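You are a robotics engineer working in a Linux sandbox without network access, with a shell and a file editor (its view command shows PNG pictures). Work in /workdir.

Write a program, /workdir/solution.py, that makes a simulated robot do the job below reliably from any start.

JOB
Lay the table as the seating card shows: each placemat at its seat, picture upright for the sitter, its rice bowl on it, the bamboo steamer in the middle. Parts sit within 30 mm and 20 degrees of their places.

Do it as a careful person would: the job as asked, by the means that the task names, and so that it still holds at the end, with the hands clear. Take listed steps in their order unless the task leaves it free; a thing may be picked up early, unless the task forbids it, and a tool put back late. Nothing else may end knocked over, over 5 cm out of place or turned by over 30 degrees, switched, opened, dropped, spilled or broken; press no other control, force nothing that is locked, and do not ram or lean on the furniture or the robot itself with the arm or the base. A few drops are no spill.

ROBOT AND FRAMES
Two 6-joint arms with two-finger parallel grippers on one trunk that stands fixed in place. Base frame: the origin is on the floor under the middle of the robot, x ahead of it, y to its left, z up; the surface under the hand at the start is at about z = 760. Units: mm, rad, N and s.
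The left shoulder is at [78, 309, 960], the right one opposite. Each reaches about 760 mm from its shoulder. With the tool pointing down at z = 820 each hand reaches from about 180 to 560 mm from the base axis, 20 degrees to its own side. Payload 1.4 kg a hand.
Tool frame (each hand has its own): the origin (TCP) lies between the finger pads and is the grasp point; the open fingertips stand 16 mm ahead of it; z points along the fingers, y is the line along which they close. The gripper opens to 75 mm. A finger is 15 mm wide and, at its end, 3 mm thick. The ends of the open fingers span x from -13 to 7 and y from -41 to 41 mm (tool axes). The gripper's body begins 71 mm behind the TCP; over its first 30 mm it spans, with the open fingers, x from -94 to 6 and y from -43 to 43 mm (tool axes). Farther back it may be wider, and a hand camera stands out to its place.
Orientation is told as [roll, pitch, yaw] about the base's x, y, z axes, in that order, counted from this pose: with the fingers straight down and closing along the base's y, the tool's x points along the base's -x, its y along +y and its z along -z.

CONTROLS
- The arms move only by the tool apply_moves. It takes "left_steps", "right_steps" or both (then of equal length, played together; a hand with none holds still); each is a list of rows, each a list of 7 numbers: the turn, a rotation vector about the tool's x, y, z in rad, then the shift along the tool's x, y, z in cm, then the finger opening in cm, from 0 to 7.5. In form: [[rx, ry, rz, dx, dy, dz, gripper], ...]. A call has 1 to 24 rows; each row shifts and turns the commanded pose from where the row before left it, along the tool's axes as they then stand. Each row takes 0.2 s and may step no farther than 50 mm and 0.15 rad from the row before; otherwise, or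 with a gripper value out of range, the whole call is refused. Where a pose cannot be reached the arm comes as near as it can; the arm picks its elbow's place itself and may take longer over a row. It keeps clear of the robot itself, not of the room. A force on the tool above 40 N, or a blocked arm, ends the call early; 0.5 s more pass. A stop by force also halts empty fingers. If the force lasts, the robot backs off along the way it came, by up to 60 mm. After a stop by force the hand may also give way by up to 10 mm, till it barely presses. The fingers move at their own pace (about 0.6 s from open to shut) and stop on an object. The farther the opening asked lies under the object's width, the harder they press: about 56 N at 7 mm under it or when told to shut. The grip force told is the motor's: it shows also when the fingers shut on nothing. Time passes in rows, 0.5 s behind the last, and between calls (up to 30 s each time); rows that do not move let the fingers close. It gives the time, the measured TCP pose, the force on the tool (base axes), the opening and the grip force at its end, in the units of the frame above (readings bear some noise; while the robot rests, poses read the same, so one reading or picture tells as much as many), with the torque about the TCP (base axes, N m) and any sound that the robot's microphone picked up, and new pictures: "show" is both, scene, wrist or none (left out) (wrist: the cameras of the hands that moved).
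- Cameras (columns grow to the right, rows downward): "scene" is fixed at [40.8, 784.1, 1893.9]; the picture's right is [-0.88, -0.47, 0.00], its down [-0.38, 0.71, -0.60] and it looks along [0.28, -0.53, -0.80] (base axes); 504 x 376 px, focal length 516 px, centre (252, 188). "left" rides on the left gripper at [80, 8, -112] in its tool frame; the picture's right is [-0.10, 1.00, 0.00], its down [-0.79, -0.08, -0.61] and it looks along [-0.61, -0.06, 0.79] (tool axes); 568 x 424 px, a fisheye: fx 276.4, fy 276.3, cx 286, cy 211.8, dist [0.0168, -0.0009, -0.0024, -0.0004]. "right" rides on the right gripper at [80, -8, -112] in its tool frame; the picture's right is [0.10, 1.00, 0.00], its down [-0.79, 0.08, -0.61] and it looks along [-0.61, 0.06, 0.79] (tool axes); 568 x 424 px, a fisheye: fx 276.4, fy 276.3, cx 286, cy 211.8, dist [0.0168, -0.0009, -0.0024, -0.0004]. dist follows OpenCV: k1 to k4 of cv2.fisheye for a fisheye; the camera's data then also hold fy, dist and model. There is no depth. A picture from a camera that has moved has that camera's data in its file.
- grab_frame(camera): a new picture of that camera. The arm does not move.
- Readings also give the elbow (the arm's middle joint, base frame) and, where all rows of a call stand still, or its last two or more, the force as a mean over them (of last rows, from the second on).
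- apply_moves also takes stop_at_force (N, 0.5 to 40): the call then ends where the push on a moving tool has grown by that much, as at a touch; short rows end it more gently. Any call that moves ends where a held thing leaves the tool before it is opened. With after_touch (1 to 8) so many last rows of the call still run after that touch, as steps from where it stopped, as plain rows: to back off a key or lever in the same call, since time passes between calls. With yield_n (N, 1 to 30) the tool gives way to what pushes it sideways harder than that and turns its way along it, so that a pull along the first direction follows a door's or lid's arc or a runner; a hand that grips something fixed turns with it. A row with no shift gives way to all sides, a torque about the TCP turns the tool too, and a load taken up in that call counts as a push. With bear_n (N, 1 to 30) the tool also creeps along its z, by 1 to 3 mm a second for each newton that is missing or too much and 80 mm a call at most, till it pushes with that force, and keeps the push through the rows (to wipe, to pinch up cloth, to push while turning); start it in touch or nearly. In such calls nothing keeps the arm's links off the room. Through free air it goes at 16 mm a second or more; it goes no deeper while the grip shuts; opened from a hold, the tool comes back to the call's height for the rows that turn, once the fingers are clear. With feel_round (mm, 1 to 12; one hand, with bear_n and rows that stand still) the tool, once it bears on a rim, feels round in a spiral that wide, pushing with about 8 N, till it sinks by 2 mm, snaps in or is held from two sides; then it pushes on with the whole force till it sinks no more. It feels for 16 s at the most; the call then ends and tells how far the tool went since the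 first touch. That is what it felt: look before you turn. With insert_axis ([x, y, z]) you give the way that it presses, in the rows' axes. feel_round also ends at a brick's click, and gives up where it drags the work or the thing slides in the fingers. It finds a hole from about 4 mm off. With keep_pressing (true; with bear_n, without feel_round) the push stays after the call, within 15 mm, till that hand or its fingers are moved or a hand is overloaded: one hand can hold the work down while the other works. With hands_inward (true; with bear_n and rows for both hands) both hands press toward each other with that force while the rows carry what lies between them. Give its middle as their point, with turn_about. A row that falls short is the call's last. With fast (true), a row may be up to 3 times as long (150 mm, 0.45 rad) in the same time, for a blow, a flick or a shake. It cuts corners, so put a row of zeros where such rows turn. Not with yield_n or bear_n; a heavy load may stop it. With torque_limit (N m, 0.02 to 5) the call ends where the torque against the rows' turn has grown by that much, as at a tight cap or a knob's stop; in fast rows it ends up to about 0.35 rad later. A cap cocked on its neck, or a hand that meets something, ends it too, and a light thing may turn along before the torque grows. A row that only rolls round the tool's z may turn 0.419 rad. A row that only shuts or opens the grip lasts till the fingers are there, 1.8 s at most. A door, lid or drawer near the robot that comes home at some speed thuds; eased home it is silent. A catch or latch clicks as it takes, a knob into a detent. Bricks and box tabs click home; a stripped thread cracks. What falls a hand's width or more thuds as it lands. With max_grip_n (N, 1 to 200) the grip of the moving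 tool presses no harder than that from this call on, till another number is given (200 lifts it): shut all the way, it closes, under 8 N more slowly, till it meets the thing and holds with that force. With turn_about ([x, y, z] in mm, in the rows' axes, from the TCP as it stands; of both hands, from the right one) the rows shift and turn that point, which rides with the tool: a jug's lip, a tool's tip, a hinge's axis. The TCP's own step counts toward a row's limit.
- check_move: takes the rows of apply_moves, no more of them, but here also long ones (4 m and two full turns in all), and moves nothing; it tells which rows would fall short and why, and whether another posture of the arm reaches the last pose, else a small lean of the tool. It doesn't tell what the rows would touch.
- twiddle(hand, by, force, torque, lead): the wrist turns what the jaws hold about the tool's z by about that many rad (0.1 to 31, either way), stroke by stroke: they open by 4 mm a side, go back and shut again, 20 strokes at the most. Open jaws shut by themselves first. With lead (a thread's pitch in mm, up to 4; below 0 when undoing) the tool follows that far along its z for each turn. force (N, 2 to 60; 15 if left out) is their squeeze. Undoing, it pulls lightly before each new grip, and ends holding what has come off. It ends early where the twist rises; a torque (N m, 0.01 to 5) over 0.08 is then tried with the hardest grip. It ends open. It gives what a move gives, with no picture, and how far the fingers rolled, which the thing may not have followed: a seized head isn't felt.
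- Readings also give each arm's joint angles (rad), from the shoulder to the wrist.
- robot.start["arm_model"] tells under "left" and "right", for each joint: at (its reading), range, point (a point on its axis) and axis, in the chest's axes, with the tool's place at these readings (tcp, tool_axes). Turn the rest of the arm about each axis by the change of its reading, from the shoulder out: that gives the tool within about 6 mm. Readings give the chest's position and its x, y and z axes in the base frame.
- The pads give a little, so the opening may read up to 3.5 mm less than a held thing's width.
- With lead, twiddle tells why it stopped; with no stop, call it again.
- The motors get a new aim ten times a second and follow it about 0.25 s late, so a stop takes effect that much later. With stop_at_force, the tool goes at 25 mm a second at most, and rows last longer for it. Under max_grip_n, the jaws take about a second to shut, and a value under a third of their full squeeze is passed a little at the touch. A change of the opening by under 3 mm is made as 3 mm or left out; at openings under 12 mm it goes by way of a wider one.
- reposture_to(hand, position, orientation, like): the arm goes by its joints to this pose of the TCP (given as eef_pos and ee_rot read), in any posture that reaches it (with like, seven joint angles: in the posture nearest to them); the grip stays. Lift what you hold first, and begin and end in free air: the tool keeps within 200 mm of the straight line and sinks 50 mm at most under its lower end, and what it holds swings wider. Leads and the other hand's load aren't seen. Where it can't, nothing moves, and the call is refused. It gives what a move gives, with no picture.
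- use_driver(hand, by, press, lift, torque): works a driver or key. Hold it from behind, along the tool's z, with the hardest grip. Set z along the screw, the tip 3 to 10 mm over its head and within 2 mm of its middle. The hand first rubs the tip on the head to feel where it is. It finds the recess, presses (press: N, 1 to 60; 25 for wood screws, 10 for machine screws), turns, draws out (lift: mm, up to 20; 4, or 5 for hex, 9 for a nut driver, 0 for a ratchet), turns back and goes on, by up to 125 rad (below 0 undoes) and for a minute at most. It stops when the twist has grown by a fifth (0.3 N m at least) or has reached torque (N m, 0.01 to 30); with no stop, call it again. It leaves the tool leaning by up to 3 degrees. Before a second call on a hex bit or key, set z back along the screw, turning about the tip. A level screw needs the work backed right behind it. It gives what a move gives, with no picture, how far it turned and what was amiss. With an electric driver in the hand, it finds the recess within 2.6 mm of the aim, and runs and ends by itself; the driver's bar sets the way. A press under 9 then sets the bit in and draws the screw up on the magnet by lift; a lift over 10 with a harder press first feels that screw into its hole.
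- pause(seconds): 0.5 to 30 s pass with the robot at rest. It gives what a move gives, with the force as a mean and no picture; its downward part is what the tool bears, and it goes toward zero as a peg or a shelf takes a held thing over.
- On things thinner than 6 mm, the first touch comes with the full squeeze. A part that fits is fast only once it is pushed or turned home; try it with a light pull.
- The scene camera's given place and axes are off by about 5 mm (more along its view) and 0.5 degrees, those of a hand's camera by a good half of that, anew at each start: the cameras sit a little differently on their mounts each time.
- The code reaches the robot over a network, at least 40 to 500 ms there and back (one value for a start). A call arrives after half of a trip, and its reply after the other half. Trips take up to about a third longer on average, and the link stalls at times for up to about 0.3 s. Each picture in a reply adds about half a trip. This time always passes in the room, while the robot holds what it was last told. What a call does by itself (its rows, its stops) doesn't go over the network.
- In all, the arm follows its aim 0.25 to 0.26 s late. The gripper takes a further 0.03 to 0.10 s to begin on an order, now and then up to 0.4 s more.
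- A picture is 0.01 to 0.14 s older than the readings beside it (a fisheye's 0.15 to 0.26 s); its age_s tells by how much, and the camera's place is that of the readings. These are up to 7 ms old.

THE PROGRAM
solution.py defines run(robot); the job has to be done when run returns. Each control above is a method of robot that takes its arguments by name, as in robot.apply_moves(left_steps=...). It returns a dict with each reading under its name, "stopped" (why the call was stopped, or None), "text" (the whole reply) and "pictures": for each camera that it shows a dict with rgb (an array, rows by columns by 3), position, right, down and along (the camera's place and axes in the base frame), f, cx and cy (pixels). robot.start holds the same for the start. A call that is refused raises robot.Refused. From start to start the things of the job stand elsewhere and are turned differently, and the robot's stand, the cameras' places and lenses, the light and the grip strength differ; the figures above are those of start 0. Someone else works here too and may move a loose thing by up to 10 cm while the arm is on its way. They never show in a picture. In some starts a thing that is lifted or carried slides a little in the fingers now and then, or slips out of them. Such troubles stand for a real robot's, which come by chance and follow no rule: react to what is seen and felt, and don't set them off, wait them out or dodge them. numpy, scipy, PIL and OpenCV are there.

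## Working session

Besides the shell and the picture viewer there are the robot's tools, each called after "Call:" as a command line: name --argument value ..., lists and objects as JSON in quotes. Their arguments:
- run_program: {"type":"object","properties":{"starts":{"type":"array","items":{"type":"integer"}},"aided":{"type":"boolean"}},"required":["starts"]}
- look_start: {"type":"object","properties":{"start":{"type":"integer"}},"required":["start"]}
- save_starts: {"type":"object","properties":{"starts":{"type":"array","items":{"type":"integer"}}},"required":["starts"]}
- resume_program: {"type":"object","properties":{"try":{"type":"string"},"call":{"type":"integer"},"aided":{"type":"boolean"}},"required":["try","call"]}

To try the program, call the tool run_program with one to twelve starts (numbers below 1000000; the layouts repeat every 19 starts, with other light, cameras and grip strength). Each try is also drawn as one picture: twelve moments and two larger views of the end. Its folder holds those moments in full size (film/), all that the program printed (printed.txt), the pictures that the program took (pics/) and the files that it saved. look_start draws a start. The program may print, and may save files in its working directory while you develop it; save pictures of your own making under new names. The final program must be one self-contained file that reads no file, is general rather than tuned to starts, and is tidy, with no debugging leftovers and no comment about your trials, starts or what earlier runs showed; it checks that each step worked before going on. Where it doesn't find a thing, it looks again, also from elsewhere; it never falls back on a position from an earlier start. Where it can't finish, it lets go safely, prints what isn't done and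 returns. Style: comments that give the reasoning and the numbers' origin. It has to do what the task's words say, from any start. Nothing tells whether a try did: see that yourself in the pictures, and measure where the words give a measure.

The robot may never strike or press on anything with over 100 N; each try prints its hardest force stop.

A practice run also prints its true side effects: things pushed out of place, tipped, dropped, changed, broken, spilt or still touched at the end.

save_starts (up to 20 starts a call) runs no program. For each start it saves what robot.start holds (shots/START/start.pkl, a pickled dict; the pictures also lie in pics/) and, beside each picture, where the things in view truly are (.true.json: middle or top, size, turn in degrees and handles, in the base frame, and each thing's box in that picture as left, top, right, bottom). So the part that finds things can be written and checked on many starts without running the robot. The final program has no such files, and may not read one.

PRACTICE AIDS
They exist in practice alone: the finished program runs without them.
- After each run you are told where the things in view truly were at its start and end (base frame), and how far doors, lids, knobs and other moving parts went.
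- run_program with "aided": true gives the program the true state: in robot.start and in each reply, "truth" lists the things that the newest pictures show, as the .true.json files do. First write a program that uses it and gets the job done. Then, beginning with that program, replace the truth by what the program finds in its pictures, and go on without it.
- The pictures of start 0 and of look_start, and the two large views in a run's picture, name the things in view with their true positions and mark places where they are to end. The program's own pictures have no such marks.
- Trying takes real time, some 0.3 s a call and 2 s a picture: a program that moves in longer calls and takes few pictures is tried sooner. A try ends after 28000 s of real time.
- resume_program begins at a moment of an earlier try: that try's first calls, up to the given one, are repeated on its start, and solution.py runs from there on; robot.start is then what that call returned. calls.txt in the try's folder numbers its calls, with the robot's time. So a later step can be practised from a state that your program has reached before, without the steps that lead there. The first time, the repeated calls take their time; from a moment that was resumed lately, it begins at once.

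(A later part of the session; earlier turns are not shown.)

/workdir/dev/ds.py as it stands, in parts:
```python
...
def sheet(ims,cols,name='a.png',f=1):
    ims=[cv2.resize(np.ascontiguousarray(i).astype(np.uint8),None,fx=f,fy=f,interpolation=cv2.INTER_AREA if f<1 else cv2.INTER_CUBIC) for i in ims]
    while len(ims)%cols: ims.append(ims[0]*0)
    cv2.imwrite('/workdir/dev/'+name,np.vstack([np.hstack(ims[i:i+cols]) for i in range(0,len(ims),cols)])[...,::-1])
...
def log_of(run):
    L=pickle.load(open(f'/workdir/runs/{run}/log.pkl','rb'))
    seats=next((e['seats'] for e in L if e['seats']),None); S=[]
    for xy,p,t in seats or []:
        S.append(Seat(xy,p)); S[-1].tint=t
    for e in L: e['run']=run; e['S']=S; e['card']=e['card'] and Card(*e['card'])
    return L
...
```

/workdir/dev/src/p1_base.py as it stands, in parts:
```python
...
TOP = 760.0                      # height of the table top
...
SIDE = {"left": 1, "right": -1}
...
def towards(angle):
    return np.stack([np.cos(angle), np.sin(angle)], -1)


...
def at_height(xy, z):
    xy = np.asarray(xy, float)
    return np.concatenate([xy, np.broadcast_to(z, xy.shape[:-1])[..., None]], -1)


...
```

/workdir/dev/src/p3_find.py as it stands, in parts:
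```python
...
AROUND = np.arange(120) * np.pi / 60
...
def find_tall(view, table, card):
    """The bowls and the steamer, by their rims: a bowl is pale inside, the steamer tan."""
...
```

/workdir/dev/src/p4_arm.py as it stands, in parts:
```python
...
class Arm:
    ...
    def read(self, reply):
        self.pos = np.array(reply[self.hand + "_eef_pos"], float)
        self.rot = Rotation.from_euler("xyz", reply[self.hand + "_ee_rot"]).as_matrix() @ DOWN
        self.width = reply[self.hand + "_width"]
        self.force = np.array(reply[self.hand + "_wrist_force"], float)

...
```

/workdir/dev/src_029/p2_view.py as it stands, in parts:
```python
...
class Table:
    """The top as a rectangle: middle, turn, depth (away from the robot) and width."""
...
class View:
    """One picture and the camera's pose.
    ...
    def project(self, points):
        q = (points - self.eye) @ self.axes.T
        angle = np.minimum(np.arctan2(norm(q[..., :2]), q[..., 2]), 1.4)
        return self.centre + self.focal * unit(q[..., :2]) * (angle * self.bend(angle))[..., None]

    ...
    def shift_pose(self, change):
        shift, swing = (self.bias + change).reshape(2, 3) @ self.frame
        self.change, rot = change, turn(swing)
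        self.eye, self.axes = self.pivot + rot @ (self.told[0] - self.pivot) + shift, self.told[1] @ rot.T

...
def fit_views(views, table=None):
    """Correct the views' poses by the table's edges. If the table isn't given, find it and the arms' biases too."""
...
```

```bash
cd /workdir; cat dev/src/p8*
```

```text
# ---------------------------------------------------------------- choosing the next step

# The task allows 30 mm and 20 degrees. Aim well inside that, and don't redo what has once passed
# unless it is later seen to be near the limit.
NEAR, STILL_NEAR = 14.0, 21.0
STRAIGHT, STILL_STRAIGHT = np.radians(11.5), np.radians(14.5)


class Step:
    """One action: the hand goes above the thing, act(arm, offset) does the work, and the thing should be at end."""

    def __init__(self, label, thing, hand, above, act, end):
        self.label, self.thing, self.hand, self.above, self.act, self.end = label, thing, hand, above, act, end
        self.turned = 0.0        # how far a mat should turn
        self.way = [end]         # of its middle
        self.makes_way_for = None


class Planner:
    def __init__(self, scene):
        self.scene = scene
        self.card_pushes = 5     # that may still be made
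        self.card_slack = 0.0

    def laid(self, mat):
        if mat.askew is None or mat.below or self.scene.above(mat):
            return False
        near, straight = (STILL_NEAR, STILL_STRAIGHT) if mat.done else (NEAR, STRAIGHT)
        place = self.scene.place_of(mat.seat)
        passed = (norm(mat.xy - place) < near and abs(mat.askew) < straight
                  and norm(mat.xy - mat.seat.xy) < min(near + 0.45 * norm(place - mat.seat.xy), 26))
        mat.done |= passed
        return passed

    def stands_at(self, thing, xy):
        passed = norm(thing.xy - xy) < (STILL_NEAR if thing.done else NEAR)
        thing.done |= passed and thing.doubt < GOOD
        return passed

    def open_seats(self):
        laid = [mat.seat for mat in self.scene.all("mat") if self.laid(mat)]
        return [seat for seat in self.scene.seats if seat not in laid]

    def open_places(self):
        """The tall things that aren't in their places yet, and these places.

        A seat gets a bowl of its colour; among like bowls, the ways are kept short. Far places come first,
        so that nothing is carried past what already stands, and the steamer comes last.
        """
        scene = self.scene
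        bowls, mats = scene.all("bowl"), [mat for mat in scene.all("mat") if mat.done]
        spots = [np.mean([seat.xy] + [mat.xy for mat in mats if mat.seat is seat], 0) for seat in scene.seats]
        cost = [[np.sqrt(norm(bowl.xy - xy)) + (1e4 * norm(np.median(bowl.tints, 0) - seat.tint) ** 2 if bowl.tints else 0)
                 for bowl in bowls] for seat, xy in zip(scene.seats, spots)]
        places = sorted(((bowls[j], spots[i]) for i, j in zip(*linear_sum_assignment(cost))), key=lambda p: -p[1][0])
        # The plan draws the steamer a little off the table's own middle: keep near to both.
        places += [(steamer, 0.7 * scene.middle + 0.3 * scene.table.middle) for steamer in scene.all("steamer")]
        return [(thing, xy) for thing, xy in places if not self.stands_at(thing, xy)]

    def not_done(self):
        scene = self.scene
        left = [f"{scene.missing(kind)} {kind} not found" for kind in SIZES if scene.missing(kind)]
        left += [f"no mat lies rightly at the seat at {seat.xy.round()}" for seat in self.open_seats()]
        return left + [f"no {thing.kind} stands at {xy.round()}" for thing, xy in self.open_places()]

    def choose(self, mats_first=True):
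        """The most urgent step. What has failed three times in a row waits, if anything else can be done."""
        first = None
        for step in filter(None, self.steps(mats_first)):
            if not step.thing or step.thing.fails < 3:
                return step
            first = first or step
        return first

    def steps(self, mats_first):
        """Steps that would bring the job forward, the most urgent first; None where one can't be planned."""
        scene = self.scene
        if self.open_seats() and mats_first:
            yield from self.mat_steps()
            return
        places = self.open_places()
        for thing, xy in places:
            if scene.room(xy, thing.radius, scene.tall([thing])) > -8 and (thing.kind == "bowl" or len(places) == 1):
                yield self.bring(thing, xy)
        for thing, xy in places:
            for other in scene.tall([thing]):
                if scene.room(xy, thing.radius, [other]) < 25 and other in dict(places):
                    yield self.park(other)
        for thing, xy in places:
            if scene.room(xy, thing.radius, scene.tall([thing])) > -8:
                yield self.bring(thing, xy)

    def mat_steps(self):
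        scene = self.scene
        seats, mats = self.open_seats(), [mat for mat in scene.all("mat") if not self.laid(mat)]
        for thing in scene.tall():
            on_mat = any(norm(thing.xy - mat.xy) < MAT_R + thing.radius - 25 for mat in mats)
            if on_mat or not thing.done and scene.lane_gap(thing.xy, thing.radius, seats) < -5:
                yield self.park(thing)
        for seat in seats:
            if scene.card.gap(seat.xy) - MAT_R < -10 and self.card_pushes:
                yield self.ease_card(seat)
        tops = [mat for mat in mats if mat.seat and not scene.above(mat)]
        free = sorted((mat for mat in tops if not mat.below and mat.askew is not None), key=lambda mat: -mat.seat.xy[0])
        routes = [(mat, *scene.route(mat, scene.place_of(mat.seat))) for mat in free]
        suspects = [mat for mat in scene.all("mat") if scene.may_hide(mat)]
        # A mat that has made way for another stays put till that has passed, and one that may hide another
        # till it has been felt, unless nothing else can be done.
        for waiting in (False, True):
            ready = [route for route in routes if (route[0].waits_for in mats or route[0] in suspects) == waiting]
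            for mat, path, blockers in ready:
                if not blockers:
                    yield self.deliver(mat, path)
            if not waiting:
                yield from (self.skim(mat) for mat in suspects)
                for mat in [mat for mat in tops if mat.below]:
                    yield from (way(mat) for way in (self.peel, self.skim)[::-1 if mat.fails == 2 else 1])
            blocks = [(other, path, mat) for mat, path, blockers in ready for other in blockers]
            shoves = [(*self.clear_spot(other, path), other, mat) for other, path, mat in blocks if other.kind == "mat"]
            for _, spot, other, mat in sorted(shoves, key=lambda shove: shove[0]):
                yield self.shove(other, spot, mat)
            for other, path, _ in blocks:
                if other.kind != "mat":
                    yield self.park(other, path)
        # Nothing could be planned: make room beside the mats, or move a stack into the open.
        for mat in tops + suspects:
            for other in sorted(scene.tall(), key=lambda thing: norm(thing.xy - mat.xy))[:2]:
                if scene.room(mat.xy, MAT_R, [other]) < 90:
                    yield self.park(other, mat.xy[None], 100)
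            if len(mat.below) == 1 or mat in suspects:
                others = np.array([other.xy for other in scene.in_the_way(mat)])
                yield self.shove(mat, self.clear_spot(mat, others, 60)[1], None)

    # ------------------------------------------------------------ steps with mats

    def slide_step(self, label, mat, fingers, hand, tilt, rolls, way):
        # A mat follows the fingers from about 2 N on, two of them from 4 N.
        level, force = (1.5, 4.5) if mat.below or self.scene.may_hide(mat) else (1, 3.5)
        force += min(mat.fails, 2)
        above = raised(hand, tip_pose(hand, fingers[0], TOP + MAT_H, tilt, rolls[0]), 85)
        step = Step(label, mat, hand, above, lambda arm, _: drag(arm, fingers, tilt, rolls, level, force), way[-1])
        step.way = way
        step.info = f"press {fingers[0] - mat.xy} rho {norm(fingers[0] - mat.xy):.0f} move {fingers[-1] - fingers[0]} tilt {tilt:.2f} rolls {rolls[[0, -1]]}"
        return step

    def drag_step(self, label, mat, path, askew=0.0):
        how = plan_drag(self.scene, mat, path, askew)
        if how is None:
            return None
        count, turned, *slide = how
        step = self.slide_step(label, mat, *slide, path[:count])
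        step.turned = turned
        return step

    def deliver(self, mat, path):
        """Drag a free mat to its seat, turning it on the way; by a detour if the way is too short for that."""
        scene, cells, askew = self.scene, self.scene.cells, mat.askew
        step = self.drag_step("drag a mat to its seat", mat, path, askew)
        if step and abs(askew - step.turned) < 0.8 * STRAIGHT + norm(step.end - path[-1]) / 200:
            return step
        cost = (np.abs(norm(cells - mat.xy) - min(20 + 150 * abs(askew), 150))
                + 0.3 * (scene.ways_from(mat)[0] + norm(cells - path[-1]))
                + 4 * np.maximum(25 - scene.room(cells, MAT_R, scene.in_the_way(mat)), 0)
                + 0.3 * np.maximum(shoulder_distances(cells).min(0) - 480, 0))
        for _ in range(4):
            way, blockers = scene.route(mat, cells[cost.argmin()])
            detour = None if blockers else self.drag_step("turn a mat", mat, way, askew)
            if detour and detour.turned * np.sign(askew) > min(0.45 * abs(askew), 0.35):
                return detour
            cost[norm(cells - way[-1]) < 45] = np.inf
        return step if len(path) > 3 else None

    def peel(self, mat):
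        """Pull the top mat off the ones below. It may brush other mats on the way, but nothing else."""
        scene = self.scene
        options = []
        for overhang, fingers, path, turned in peeling_strokes(mat):
            hard = scene.room(path, MAT_R, scene.tall())
            room = scene.room(path[1:], MAT_R, scene.in_the_way(mat)).min()
            short = max(2 * MAT_R + 18 - min(norm(path[-1] - lower.xy) for lower in mat.below), 0)
            if hard.min() > min(hard[0] - 2, 5) and room > -30:
                to_go = 0.3 * norm(path[-1] - mat.seat.xy) + 35 * abs((mat.askew or 0.0) - turned)
                far = 0.4 * max(shoulder_distances(fingers).max(1).min() - 540, 0)
                options.append((short + 3 * len(path) + to_go - 4 * min(overhang, 40) + far + mat.luck()
                                - 2 * min(room, 25) - 4 * min(room, 0), fingers, path))
        for _, fingers, path in sorted(options, key=lambda option: option[0]):
            how = plan_slide(scene, fingers)
            if how:
                return self.slide_step("peel a mat off", mat, fingers, *how[1:], path)
        return None

    def skim(self, mat):
        how = plan_skim(self.scene, mat)
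        if how is None:
            return None
        hand, path, tilt, roll = how
        above = raised(hand, tip_pose(hand, path[7], TOP + MAT_H, tilt, roll), 85)
        return Step("skim a mat off", mat, hand, above, lambda arm, _: skim(arm, mat, path, tilt, roll),
                    mat.xy + 0.4 * (path[-1] - path[4]))

    def clear_spot(self, mat, avoid, gap=15):
        """The cost of moving a mat clear of some points, and where to: not far, and not away from its own seat."""
        scene, cells = self.scene, self.scene.cells
        room = np.minimum(scene.room(cells, MAT_R, scene.in_the_way(mat)),
                          norm(cells[:, None] - avoid).min(1) - 2 * MAT_R - gap + 10)
        home = mat.seat.xy if mat.seat else scene.middle
        cost = (scene.ways_from(mat)[0] + 0.7 * (norm(cells - home) - norm(mat.xy - home)) + 100 * mat.done
                + 20 * np.maximum(15 - room, 0) + 3 * np.maximum(shoulder_distances(cells).min(0) - 520, 0))
        return cost.min(), cells[cost.argmin()]

    def shove(self, mat, spot, blocked):
        """Drag a mat aside, with what lies under it."""
        way, blockers = self.scene.route(mat, spot)
        if blockers or len(way) < 4 or self.scene.above(mat):
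            return None
        step = self.drag_step("drag a mat aside", mat, way, 0.0 if mat.below else mat.askew or 0.0)
        if step:
            step.makes_way_for = blocked
        return step

    def ease_card(self, seat):
        how = plan_card_push(self.scene, seat, self.card_slack)
        if how is None:
            return None
        hand, poses, after = how
        return Step("ease the card off a seat", None, hand, raised(hand, poses[0], 70),
                    lambda arm, _: push_card(arm, *poses), after)

    # ------------------------------------------------------------ steps with bowls and the steamer

    def carry_step(self, label, thing, goal):
        """Carry low round the other things if there is a way, else over them."""
        scene = self.scene
        path, blockers = scene.route(thing, goal)
        floors = [MAT_H * (scene.room(xy, 25, scene.all("mat")) < 0) for xy in (thing.xy, goal)]
        low = [] if blockers else [(resample(path, 25), 22)]
        for way, rise in low + [(resample(np.array([thing.xy, goal]), 25), 90)]:
            how = plan_carry(scene, thing, way, rise)
            if how:
                hand, side, swings, leans = how
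                above = clear_of_rim(hand, rim_pose(hand, thing.kind, way[0], floors[0], side, swings[0], leans[0]))
                # What the hand finds amiss at the start holds only for postures near to that one.
                fading = np.exp(-(norm(way - way[0])[:, None] / 250) ** 2)
                return Step(label, thing, hand, above, lambda arm, offset: carry(
                    arm, thing, way + fading * offset, rise, floors, side, swings, leans), goal)
        return None

    def bring(self, thing, goal):
        scene, cells = self.scene, self.scene.cells
        step = self.carry_step(f"set a {thing.kind} in its place", thing, goal - thing.miss * (norm(goal - thing.xy) < 45))
        if step:
            return step
        # Out of one arm's reach: hand it over by way of a spot that both arms reach.
        room = scene.room(cells, thing.radius, scene.tall([thing]))
        spot = cells[(shoulder_distances(cells).max(0) + 20 * np.maximum(35 - room, 0)).argmin()]
        return self.carry_step(f"hand a {thing.kind} over", thing, spot) if norm(spot - thing.xy) > 60 else None

    def park(self, thing, avoid=None, gap=15):
        """Set a tall thing down off the lanes of the mats; shift its new neighbours first if need be."""
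        scene, cells = self.scene, self.scene.cells
        room = np.minimum(scene.room(cells, 0, scene.all("mat")), scene.lane_gap(cells, 0))
        if avoid is not None:
            room = np.minimum(room, norm(cells[:, None] - avoid).min(1) - MAT_R - gap + 10)
        far = shoulder_distances(cells).min(0)
        good = (room > BOWL_R + 8) & (far > 200) & (far < 560)
        layouts = parking_layouts(thing, cells[good], room[good], np.maximum(far[good] - 430, 0), [], scene.tall([thing]), 2)
        for _, moves in layouts[:4]:
            for other, spot in moves:
                if scene.room(spot, other.radius, scene.tall([other])) > 6:
                    step = self.carry_step(f"park a {other.kind}", other, spot)
                    if step:
                        return step
        return None


# ---------------------------------------------------------------- the job

MOST_STEPS = 80                  # a table takes about 35


class Job:
    """Look, take the most urgent step, look at what it did, and so on till a look at everything finds nothing amiss."""

    def __init__(self, robot):
        self.eyes = Observer(robot)
        self.scene = self.planner = None
        self.searches = 6            # that may still be made in vain
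        self.wary = True             # after a step was called off, the next goes by the fresh look

    def unsure(self):
        """Whether a tall thing is unaccounted for, or a bowl's colour once that matters."""
        untinted = any(not bowl.tints for bowl in self.scene.all("bowl")) and not self.planner.open_seats()
        return self.scene.missing("bowl") or self.scene.missing("steamer") or untinted

    def search(self, enough):
        if self.searches and not enough():
            DBG("SEARCH", self.planner.not_done())
            self.eyes.search(enough)
            self.searches -= not enough()

    def planned(self, mats_first=True):
        """The most urgent step, planned on a fresh sight of its thing; None only after a fresh sight of all."""
        for _ in range(30):
            self.search(lambda: not self.unsure())
            step = self.planner.choose(mats_first)
            stale = [thing for thing in ([step.thing] if step else self.scene.things) if thing and not thing.fresh]
            if not stale:
                break
            hand = min(self.eyes.busy, default="left")
            self.eyes.inspect(min(stale, key=lambda t: norm(t.xy - self.eyes.arms[hand].pos[:2])), step and step.hand)
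        return step

    def next_step(self):
        step = self.planned()
        if step is None and self.planner.not_done():
            self.search(lambda: not self.planner.not_done() or self.planner.choose())
            if self.scene.missing("mat") and self.searches:
                for mat in self.scene.all("mat"):
                    mat.single = False       # one of them was felt wrongly
            step = self.planned() or self.planned(mats_first=False)
        return step

    def recover(self, arm):
        """After a move that was cut short: set down what is held, and rise."""
        for _ in range(3):
            try:
                if arm.holding and arm.width > 1.2:
                    arm.shift(min(TOP + 46 - arm.pos[2], 0) * UP, 3)
                if arm.holding:
                    let_go(arm, 48)
                arm.move(raised(arm.hand, arm.aim, max(TOP + 110 - arm.pos[2], 10)), 15)
                return
            except Hindered:
                arm.width = 0

    def perform(self, step):
        thing, arm = step.thing, self.eyes.arms[step.hand]
        offset = self.eyes.last_look(step.hand, step.above, thing)
        if offset is None and self.wary:
            print(f"Did not {step.label}: something is not where it was seen")
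            self.wary = False
            self.eyes.look(thing.xy if thing else step.above[0][:2], step.hand)
            if thing:
                thing.fresh = False
            return
        self.wary = True
        end = step.end
        try:
            step.act(arm, np.zeros(2) if offset is None else offset)
        except Hindered as reason:
            print(f"Could not {step.label}: {reason}")
            if thing:
                end = thing.xy if norm(arm.pos[:2] - thing.xy) < thing.radius + 45 else arm.pos[:2]
            self.recover(arm)
        for other in self.scene.things:
            other.fresh, other.doubt = False, other.doubt + 2
            other.fails = other.fails if other is thing else min(other.fails, 2)
        if thing:
            self.check(step, end)
        else:
            self.check_card(step.end)

    def check_card(self, expected):
        planner, before = self.planner, self.scene.card
        found = self.eyes.follow_card(expected)
        planner.card_pushes = (planner.card_pushes - 1) * found
        # The card's middle goes less far than the corner that is pushed.
        short = (expected.xy - self.scene.card.xy) @ unit(expected.xy - before.xy)
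        planner.card_slack = np.clip(planner.card_slack + 1.2 * short, -10, 20)

    def check(self, step, end):
        """See where a step has left its thing, and learn from that for the next try."""
        thing = step.thing
        start, below = thing.xy, [(lower, lower.xy) for lower in thing.below]
        thing.xy, thing.doubt, thing.askew, thing.done, thing.waits_for = end, 30.0, None, False, step.makes_way_for
        self.eyes.look(0.8 * end + 0.2 * start if norm(end - start) < 250 else end, step.hand)
        if thing.kind == "mat" and self.scene.card.gap(np.vstack([step.way, thing.xy])).min() < MAT_R + 10:
            self.eyes.follow_card(self.scene.card)       # a mat can nudge the card
        if step.label.startswith("set"):
            thing.miss = (thing.xy - step.end) * (norm(end - start) < 60 and norm(thing.xy - step.end) < 28)
        failed = norm(thing.xy - start) < 0.6 * norm(step.end - start) - 4
        if step.label.startswith("skim"):
            failed = not thing.single and (failed or not thing.below)
        if step.label.startswith("peel") and thing.below:
            self.eyes.inspect(thing, step.hand)
            # If the lower mat came along, the press lay too far in; if nothing moved, it missed the rim.
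            if any(norm(lower.xy - xy) > 8 + 0.4 * norm(thing.xy - start) for lower, xy in below):
                thing.bite, failed = min(thing.bite + 3.5, 7), True
            else:
                thing.bite = max(thing.bite - 3, -12) if norm(thing.xy - start) < 12 else 0.0
        elif step.label.startswith("peel"):
            thing.single = all(norm(lower.xy - thing.xy) > MAT_R and lower in self.scene.things for lower, _ in below)
        thing.fails = (thing.fails + 1) * failed

    def work(self):
        self.eyes.survey()
        self.scene = self.eyes.scene
        self.planner = Planner(self.scene)
        for _ in range(MOST_STEPS):
            try:
                step = self.next_step()
                if step is None:
                    return
                self.perform(step)
            except Hindered as reason:
                print(f"A move through the air was cut short: {reason}")
                for hand in self.eyes.busy:
                    self.recover(self.eyes.arms[hand])


def run(robot):
    job = Job(robot)
    try:
        job.work()
        job.eyes.rest(job.eyes.busy)
    except (Hindered, robot.Refused) as reason:
        print(f"Stopped early: {reason}")
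        for arm in job.eyes.arms.values():
            job.recover(arm)
    left = job.planner.not_done() if job.planner else ["nothing has been laid"]
    print("Not done: " + "; ".join(left) if left else "The table is laid.")
```

```bash
cd /workdir; cp -r dev/src dev/src_033; grep -n -i "ERR.*bamboo\|ERR.*steam" runs/033_start*/dbg.txt | cut -c1-260 | head -40; cat dev/ds.py; cat dev/t45.py
```

```text
runs/033_start16/dbg.txt:14:  look#9 r steamer[ 468 -329]d[-30  15] ERR pink b[468.  80.]z762t0 map mat[ 436 -109] da0 bamboo[ 499. -340.]z786t0 map steamer[ 468 -329] da0
runs/033_start16/dbg.txt:240:  look#88 r bowl[272 -28]d[-5  7] steamer[480 -16]d[-26   1] ERR bamboo[512. -24.]z786t0 map steamer[480 -16] da0
runs/033_start24/dbg.txt:11:  look#7 r bowl[ 292 -446]d[-8  0] steamer[ 476 -330]d[-34  12] ERR pink b[518. 134.]z762t0 map mat[425 -41] da0 bamboo[ 514. -339.]z786t0 map steamer[ 476 -330] da0
runs/033_start24/dbg.txt:14:  look#9 r -bowl[ 260 -256] +bowl[ 282 -311] ERR pink b[518. 134.]z762t0 map mat[426 -42] da0 bamboo[ 514. -339.]z786t0 map steamer[ 476 -330] da0
runs/033_start7/dbg.txt:76:  look#29 r -steamer[ 312 -243] +steamer[477 109] dog[ 584 -220]a21d[ 19 -14] ERR bamboo[ 319. -241.]z786t0 map steamer[477 109] da0
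import pickle,glob,os
exec(''.join(open(f'/workdir/dev/src/{f}').read() for f in sorted(os.listdir('/workdir/dev/src')) if f.endswith('.py')))
def DBG(*a): pass
np.set_printoptions(precision=1,suppress=True,linewidth=200)
from types import SimpleNamespace as NS
def mk(p,hand,pos,bias=None,rot=None): return View(p,NS(hand=hand,rot=np.array([p['right'],p['down'],p['along']],float).T if rot is None else rot,pos=np.array(pos,float),bias=np.zeros(6) if bias is None else bias))
def views_of(path):
    out=[]
    for e in pickle.load(open(path,'rb')):
        p=dict(e['pic']); p['rgb']=cv2.imdecode(p['rgb'],1)
        v=mk(p,e['hand'],e['pos'],e.get('bias'),e.get('rot')); v.tag=e['tag']; v.truth=e.get('truth'); v.entry=e; out.append(v)
    return out
SURV={int(f.split('start')[1].split('/')[0]):f for f in glob.glob('/workdir/runs/020_start*/survey.pkl')}
SURV=dict(sorted(SURV.items()))
def fit_table(vs): return fit_views([v for v in vs if v.tag!='card'],Table([545,0,0.0,*TABLE_SIZE]),np.array([100,100,.2,15,15]))
def dataset(): return pickle.load(open('/workdir/dev/D.pkl','rb'))
def view_of(e,fit=True):
    p=dict(e['pic']); p['rgb']=cv2.imdecode(p['rgb'],1)
    v=mk(p,e['hand'],e['pos'],e.get('bias'),e.get('rot')); t=Table(e['table'])
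    if fit: fit_views([v],t)
    return v,t
def sheet(ims,cols,name='a.png',f=1):
    ims=[cv2.resize(np.ascontiguousarray(i).astype(np.uint8),None,fx=f,fy=f,interpolation=cv2.INTER_AREA if f<1 else cv2.INTER_CUBIC) for i in ims]
    while len(ims)%cols: ims.append(ims[0]*0)
    cv2.imwrite('/workdir/dev/'+name,np.vstack([np.hstack(ims[i:i+cols]) for i in range(0,len(ims),cols)])[...,::-1])
def cards_of(D):
    cur={}
    for e in D:
        for t in e['truth'] or []:
            if 'card' in t['name']: cur.setdefault(e['run'],Card(t['centre'][:2],np.radians(t['yaw']+90)))
    st={}
    for e in D:
        for t in e['truth'] or []:
            if 'card' in t['name']: cur[e['run']]=Card(t['centre'][:2],np.radians(t['yaw']+90))
            if t['name'][-3:]=='mat' or 'steamer' in t['name']: st.setdefault(e['run'],{})[t['name']]=t
        e['card']=cur[e['run']]; e['state']=dict(st.get(e['run'],{}))
NAMES={(0,245):('cat',-87),(-497,11):('rabbit',-177),(497,11):('dog',3),(-277,-142):('pink',93),(277,-142):('brown',93)}
def seats_of(D):
    # one reading per run (nearest usable card view), hidden parts tolerated
    import json
    im=cv2.imread('/workdir/runs/003_start0/pics/004_right.png')[...,::-1]; p=json.load(open('/workdir/runs/003_start0/pics/004_right.json')); p['rgb']=im
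    R=np.array([p['right'],p['down'],p['along']]); 
    v=mk(p,'right',[540,-40,940.]); v.doubt[3:]=.05; t=Table(D[0]['table']); c=find_card(v,t); out={}
    for run in {e['run'] for e in D}:
        t=Table([e for e in D if e['run']==run][0]['table']); seats,mid=read_card(v,c,t)
        for s in seats:
            l=spin(s.xy-t.middle,-t.yaw); s.name,s.yaw=NAMES[min(NAMES,key=lambda k:norm(np.array([-k[1],-k[0]])-l))]
        out[run]=seats
    return out
import json
def log_of(run):
    L=pickle.load(open(f'/workdir/runs/{run}/log.pkl','rb'))
    seats=next((e['seats'] for e in L if e['seats']),None); S=[]
    for xy,p,t in seats or []:
        S.append(Seat(xy,p)); S[-1].tint=t
    for e in L: e['run']=run; e['S']=S; e['card']=e['card'] and Card(*e['card'])
    return L
def view_in(e,bias=None):
    p=dict(e['pic']); f=f"/workdir/runs/{e['run']}/pics/{e['call']:03d}_{e['hand']}.png"
    p['rgb']=cv2.imread(f)[...,::-1] if os.path.exists(f) else cv2.imdecode(p['rgb'],1)
    return View(p,NS(hand=e['hand'],rot=e['rot'],pos=e['pos'],bias=e['bias'] if bias is None else bias))
import sys
exec(open('ds.py').read())
def show(run,idx,centre=None,half=190):
    L=log_of(run); ims=[]
    S=L[0]['S']; table=Table(next(e['table'] for e in L if e['table'] is not None)); card0=next(e['card'] for e in L if e['card'])
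    bias={h:next((e['bias'] for e in L if e['hand']==h and e['table'] is not None),np.zeros(6)) for h in SIDE}
    for i in idx:
        e=L[i]; p=dict(e['pic']); p['rgb']=cv2.imdecode(p['rgb'],1)
        v=View(p,NS(hand=e['hand'],rot=e['rot'],pos=e['pos'],bias=e['bias'] if e['table'] is not None else bias[e['hand']]))
        fit_views([v],table); card=e['card'] or card0
        tall=find_tall(v,table,card); mats=find_mats(v,table,card,tall,S)
        T=[t for t in e['truth'] if t['name'].endswith('mat')]
        c=np.array(centre if centre is not None else np.mean([t['centre'][:2] for t in T],0))
        f=Flat(v,c-half,c+half,0.8,lambda xy:at_height(xy,TOP+4)); im=np.ascontiguousarray(f.rgb[::-1,::-1]).astype(np.uint8)
        P=lambda xy:(int((c[1]+half-xy[1])/.8),int((c[0]+half-xy[0])/.8))
        for k,m in enumerate(mats):
            for a in AROUND[::3]: cv2.circle(im,P(m.xy+85*towards(a)),1,[(255,255,0),(0,255,0),(0,255,255),(255,0,255),(0,0,255)][k],-1)
        print(run,i,e['tag'],e['hand'],'eye',v.eye.round(),[(m.xy.round().tolist(),round(m.doubt),bool(m.seat),[mats.index(b) for b in m.below]) for m in mats])
        ims.append(im)
    print('truth',[(t['name'][:4],t['centre']) for t in T])
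    return ims
if __name__=='__main__':
    ims=[]
    for a in sys.argv[1:]:
        r,i=a.split(':'); ims+=show(r,[int(x) for x in i.split(',')])
    sheet(ims,3)
```

```bash
cd /workdir/dev; cat > t50.py <<'EOF'
import sys
exec(open('ds.py').read())
def vof(L,i):
    table=Table(next(e['table'] for e in L if e['table'] is not None)); card0=next(e['card'] for e in L if e['card'])
    bias={h:next((e['bias'] for e in L if e['hand']==h and e['table'] is not None),np.zeros(6)) for h in SIDE}
    e=L[i]; p=dict(e['pic']); p['rgb']=cv2.imdecode(p['rgb'],1)
    v=View(p,NS(hand=e['hand'],rot=e['rot'],pos=e['pos'],bias=e['bias'] if e['table'] is not None else bias[e['hand']]))
    fit_views([v],table); return v,table,e['card'] or card0,e
if __name__=='__main__':
  ims=[]
  for a in sys.argv[1:]:
    r,idx=a.split(':'); L=log_of(r)
    for i in map(int,idx.split(',')):
        v,table,card,e=vof(L,i)
        tall=find_tall(v,table,card); im=np.ascontiguousarray(v.rgb.astype(np.uint8))
        for t in tall:
            for q in v.project(at_height(t.xy+t.radius*towards(AROUND[::2]),TOP+t.height)): cv2.circle(im,tuple(q.astype(int)),1,(0,255,0),-1)
        for t in e['truth']:
            if 'steamer' in t['name']:
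                for q in v.project(at_height(np.array(t['centre'][:2])+88*towards(AROUND[::4]),TOP+52)): cv2.circle(im,tuple(q.astype(int)),1,(0,0,255),-1)
        print(r,i,'eye',v.eye.round(),[(t.kind,t.xy.round().tolist(),round(t.doubt),len(t.buns)) for t in tall],[t['centre'] for t in e['truth'] if 'steamer' in t['name']])
        ims.append(im)
  sheet(ims,2)
EOF
python3 t50.py 033_start16:9,88 033_start24:7 033_start7:29
```

```text
033_start16 9 eye [ 227. -266. 1092.] [('steamer', [469.0, -327.0], 6, 426), ('bowl', [257.0, 190.0], 10, 0), ('bowl', [363.0, -532.0], 4, 0), ('bowl', [253.0, -252.0], 6, 0)] [[499.0, -340.0, 786.0]]
033_start16 88 eye [ 236. -109. 1082.] [('steamer', [480.0, -15.0], 8, 591), ('bowl', [273.0, -28.0], 3, 0), ('bowl', [676.0, -282.0], 18, 0)] [[512.0, -24.0, 786.0]]
033_start24 7 eye [ 226. -275. 1094.] [('steamer', [476.0, -327.0], 7, 142), ('bowl', [261.0, -256.0], 3, 0), ('bowl', [293.0, -446.0], 3, 0), ('bowl', [245.0, 243.0], 19, 0)] [[514.0, -339.0, 786.0]]
033_start7 29 eye [ 394. -228. 1085.] [('steamer', [477.0, 110.0], 6, 1556)] [[319.0, -241.0, 786.0]]
```

View /workdir/dev/a.png

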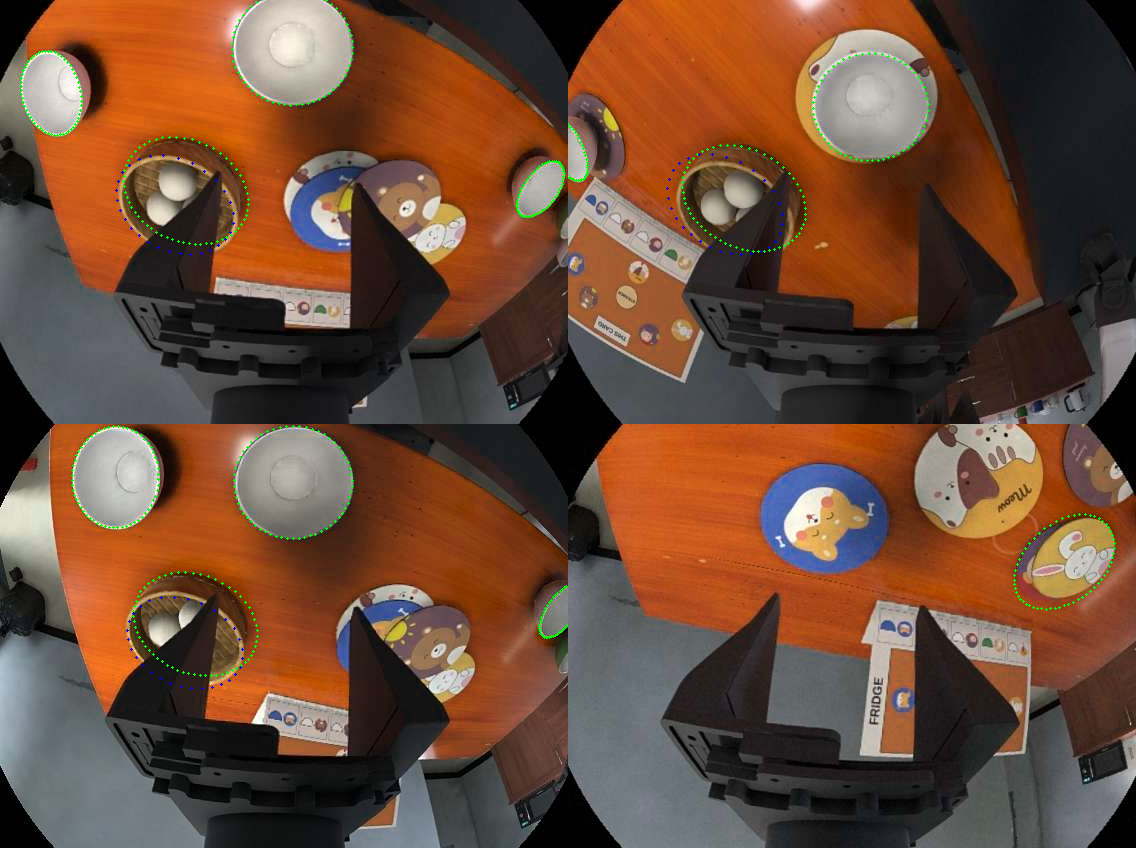

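```bash
cd /workdir/dev; nproc; cat t49.py | head -50; ls -la *.pkl; ls ../runs/*/log.pkl
```

```text
2
import sys
exec(open('ds.py').read())
from multiprocessing import Pool
M=pickle.load(open('M.pkl','rb'))
def load(o):
    e=o['e']; p=dict(e['pic']); p['rgb']=cv2.imdecode(p['rgb'],1)
    v=View(p,NS(hand=e['hand'],rot=e['rot'],pos=e['pos'],bias=o['bias'])); v.shift_pose(o['change'])
    return v,Table(o['table']),Card(*o['card']),[Thing(k,xy,v,1) for k,xy in o['tall']],[Seat(*s) for s in o['S']]
def one(n):
    o=M[n]; v,t,c,tall,S=load(o); F=find_mats(v,t,c,tall,S); T=o['T']; out=[]
    D=np.array([[norm(f.xy-x['centre'][:2]) for x in T] for f in F]).reshape(len(F),len(T))
    # a nearly hidden mat can't count as a match
    hid=[any(y['centre'][2]>x['centre'][2]+2 and norm(np.array(y['centre'][:2])-x['centre'][:2])<13 for y in T) for x in T]
    C=D+100*np.array(hid)-np.array([10.*bool(f.seat) for f in F]).reshape(-1,1) if len(F) and len(T) else D
    m=dict(zip(*linear_sum_assignment(np.minimum(C,40)))) if len(F) and len(T) else {}
    for i,f in enumerate(F):
        likely=bool(f.seat) or f.doubt<GOOD or any(u.seat and f in u.below for u in F)
        j=m.get(i); ok=j is not None and not hid[j] and D[i,j]<10+f.doubt
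        near=min([norm(f.xy-g.xy) for g in F if g is not f],default=999)
        out.append((n,o['run'],o['i'],ok,likely,T[j]['name'][:4] if ok else None,D[i,j] if ok else (D[i].min() if len(T) else 999),f.doubt,near,bool(f.seat),f.xy,len(f.below),getattr(f,'dbg',None)))
    return out
if __name__=='__main__':
    with Pool(2) as P: R=sum(P.map(one,range(len(M))),[])
    pickle.dump(R,open('/tmp/R.pkl','wb'))
    tp=[r for r in R if r[3] and r[4]]; fp=[r for r in R if not r[3] and r[4]]
    print('TP',len(tp),{k:sum(r[5]==k for r in tp) for k in {r[5] for r in tp}},'identified',sum(r[9] for r in tp),'err good',np.percentile([r[6] for r in tp if r[7]<GOOD],[50,90,99]),'FP',len(fp),'FP near<17',sum(r[8]<17 for r in fp),'TP near<17',sum(r[8]<17 for r in tp))
    for r in fp:
        if r[8]>=17 or len(sys.argv)>1: print(r[0],r[1][:3]+r[1][9:],r[2],'to truth %.0f doubt %.0f near %.0f'%r[6:9],r[9],r[10].round(),r[11],r[12])
-rw-r--r-- 1 agent agent 100910858 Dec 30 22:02 D.pkl
-rw-r--r-- 1 agent agent   9821185 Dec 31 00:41 M.pkl
-rw-r--r-- 1 agent agent    297876 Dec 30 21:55 V.pkl
-rw-r--r-- 1 agent agent      1731 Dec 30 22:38 cards.pkl
-rw-r--r-- 1 agent agent      1490 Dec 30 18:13 tables.pkl
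../runs/021_start0/log.pkl
../runs/025_start0/log.pkl
../runs/025_start12/log.pkl
../runs/025_start16/log.pkl
../runs/025_start4/log.pkl
../runs/025_start7/log.pkl
../runs/025_start8/log.pkl
../runs/028_start0/log.pkl
../runs/028_start4/log.pkl
../runs/029_start1/log.pkl
../runs/029_start12/log.pkl
../runs/029_start3/log.pkl
../runs/029_start5/log.pkl
../runs/033_start16/log.pkl
../runs/033_start20/log.pkl
../runs/033_start24/log.pkl
../runs/033_start7/log.pkl
```

```bash
cd /workdir/dev; cat > t51.py <<'EOF'
exec(open('t50.py').read().split("if __name__")[0])
from multiprocessing import Pool
def prep(run):
    L=log_of(run); out=[]; st=None
    for i,e in enumerate(L):
        if e['table'] is None or e['tag'] not in ('look_from','last_look'): continue
        v,table,card,e=vof(L,i)
        if e['tag']=='last_look': v.shift_pose(np.zeros(6))
        T=[t['centre'] for t in e['truth'] or [] if 'steamer' in t['name']]
        out.append(dict(run=run,i=i,e={k:e[k] for k in ('pic','hand','rot','pos','tag')},bias=v.bias,change=v.change,table=table.values,card=(card.xy,card.yaw),T=T,truth=e['truth']))
    return out
if __name__=='__main__':
    runs=[r.split('/')[-2] for r in sorted(glob.glob('/workdir/runs/0[23][3-9]*/log.pkl')) if r.split('/')[-2][:3] in('028','029','033')]
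    with Pool(2) as P: S=sum(P.map(prep,runs),[])
    pickle.dump(S,open('S.pkl','wb')); print(len(S),sum(bool(s['T']) for s in S))
EOF
time python3 t51.py
```

```text
1174 1174
real	0m17.451s
user	0m30.509s
sys	0m0.524s
```

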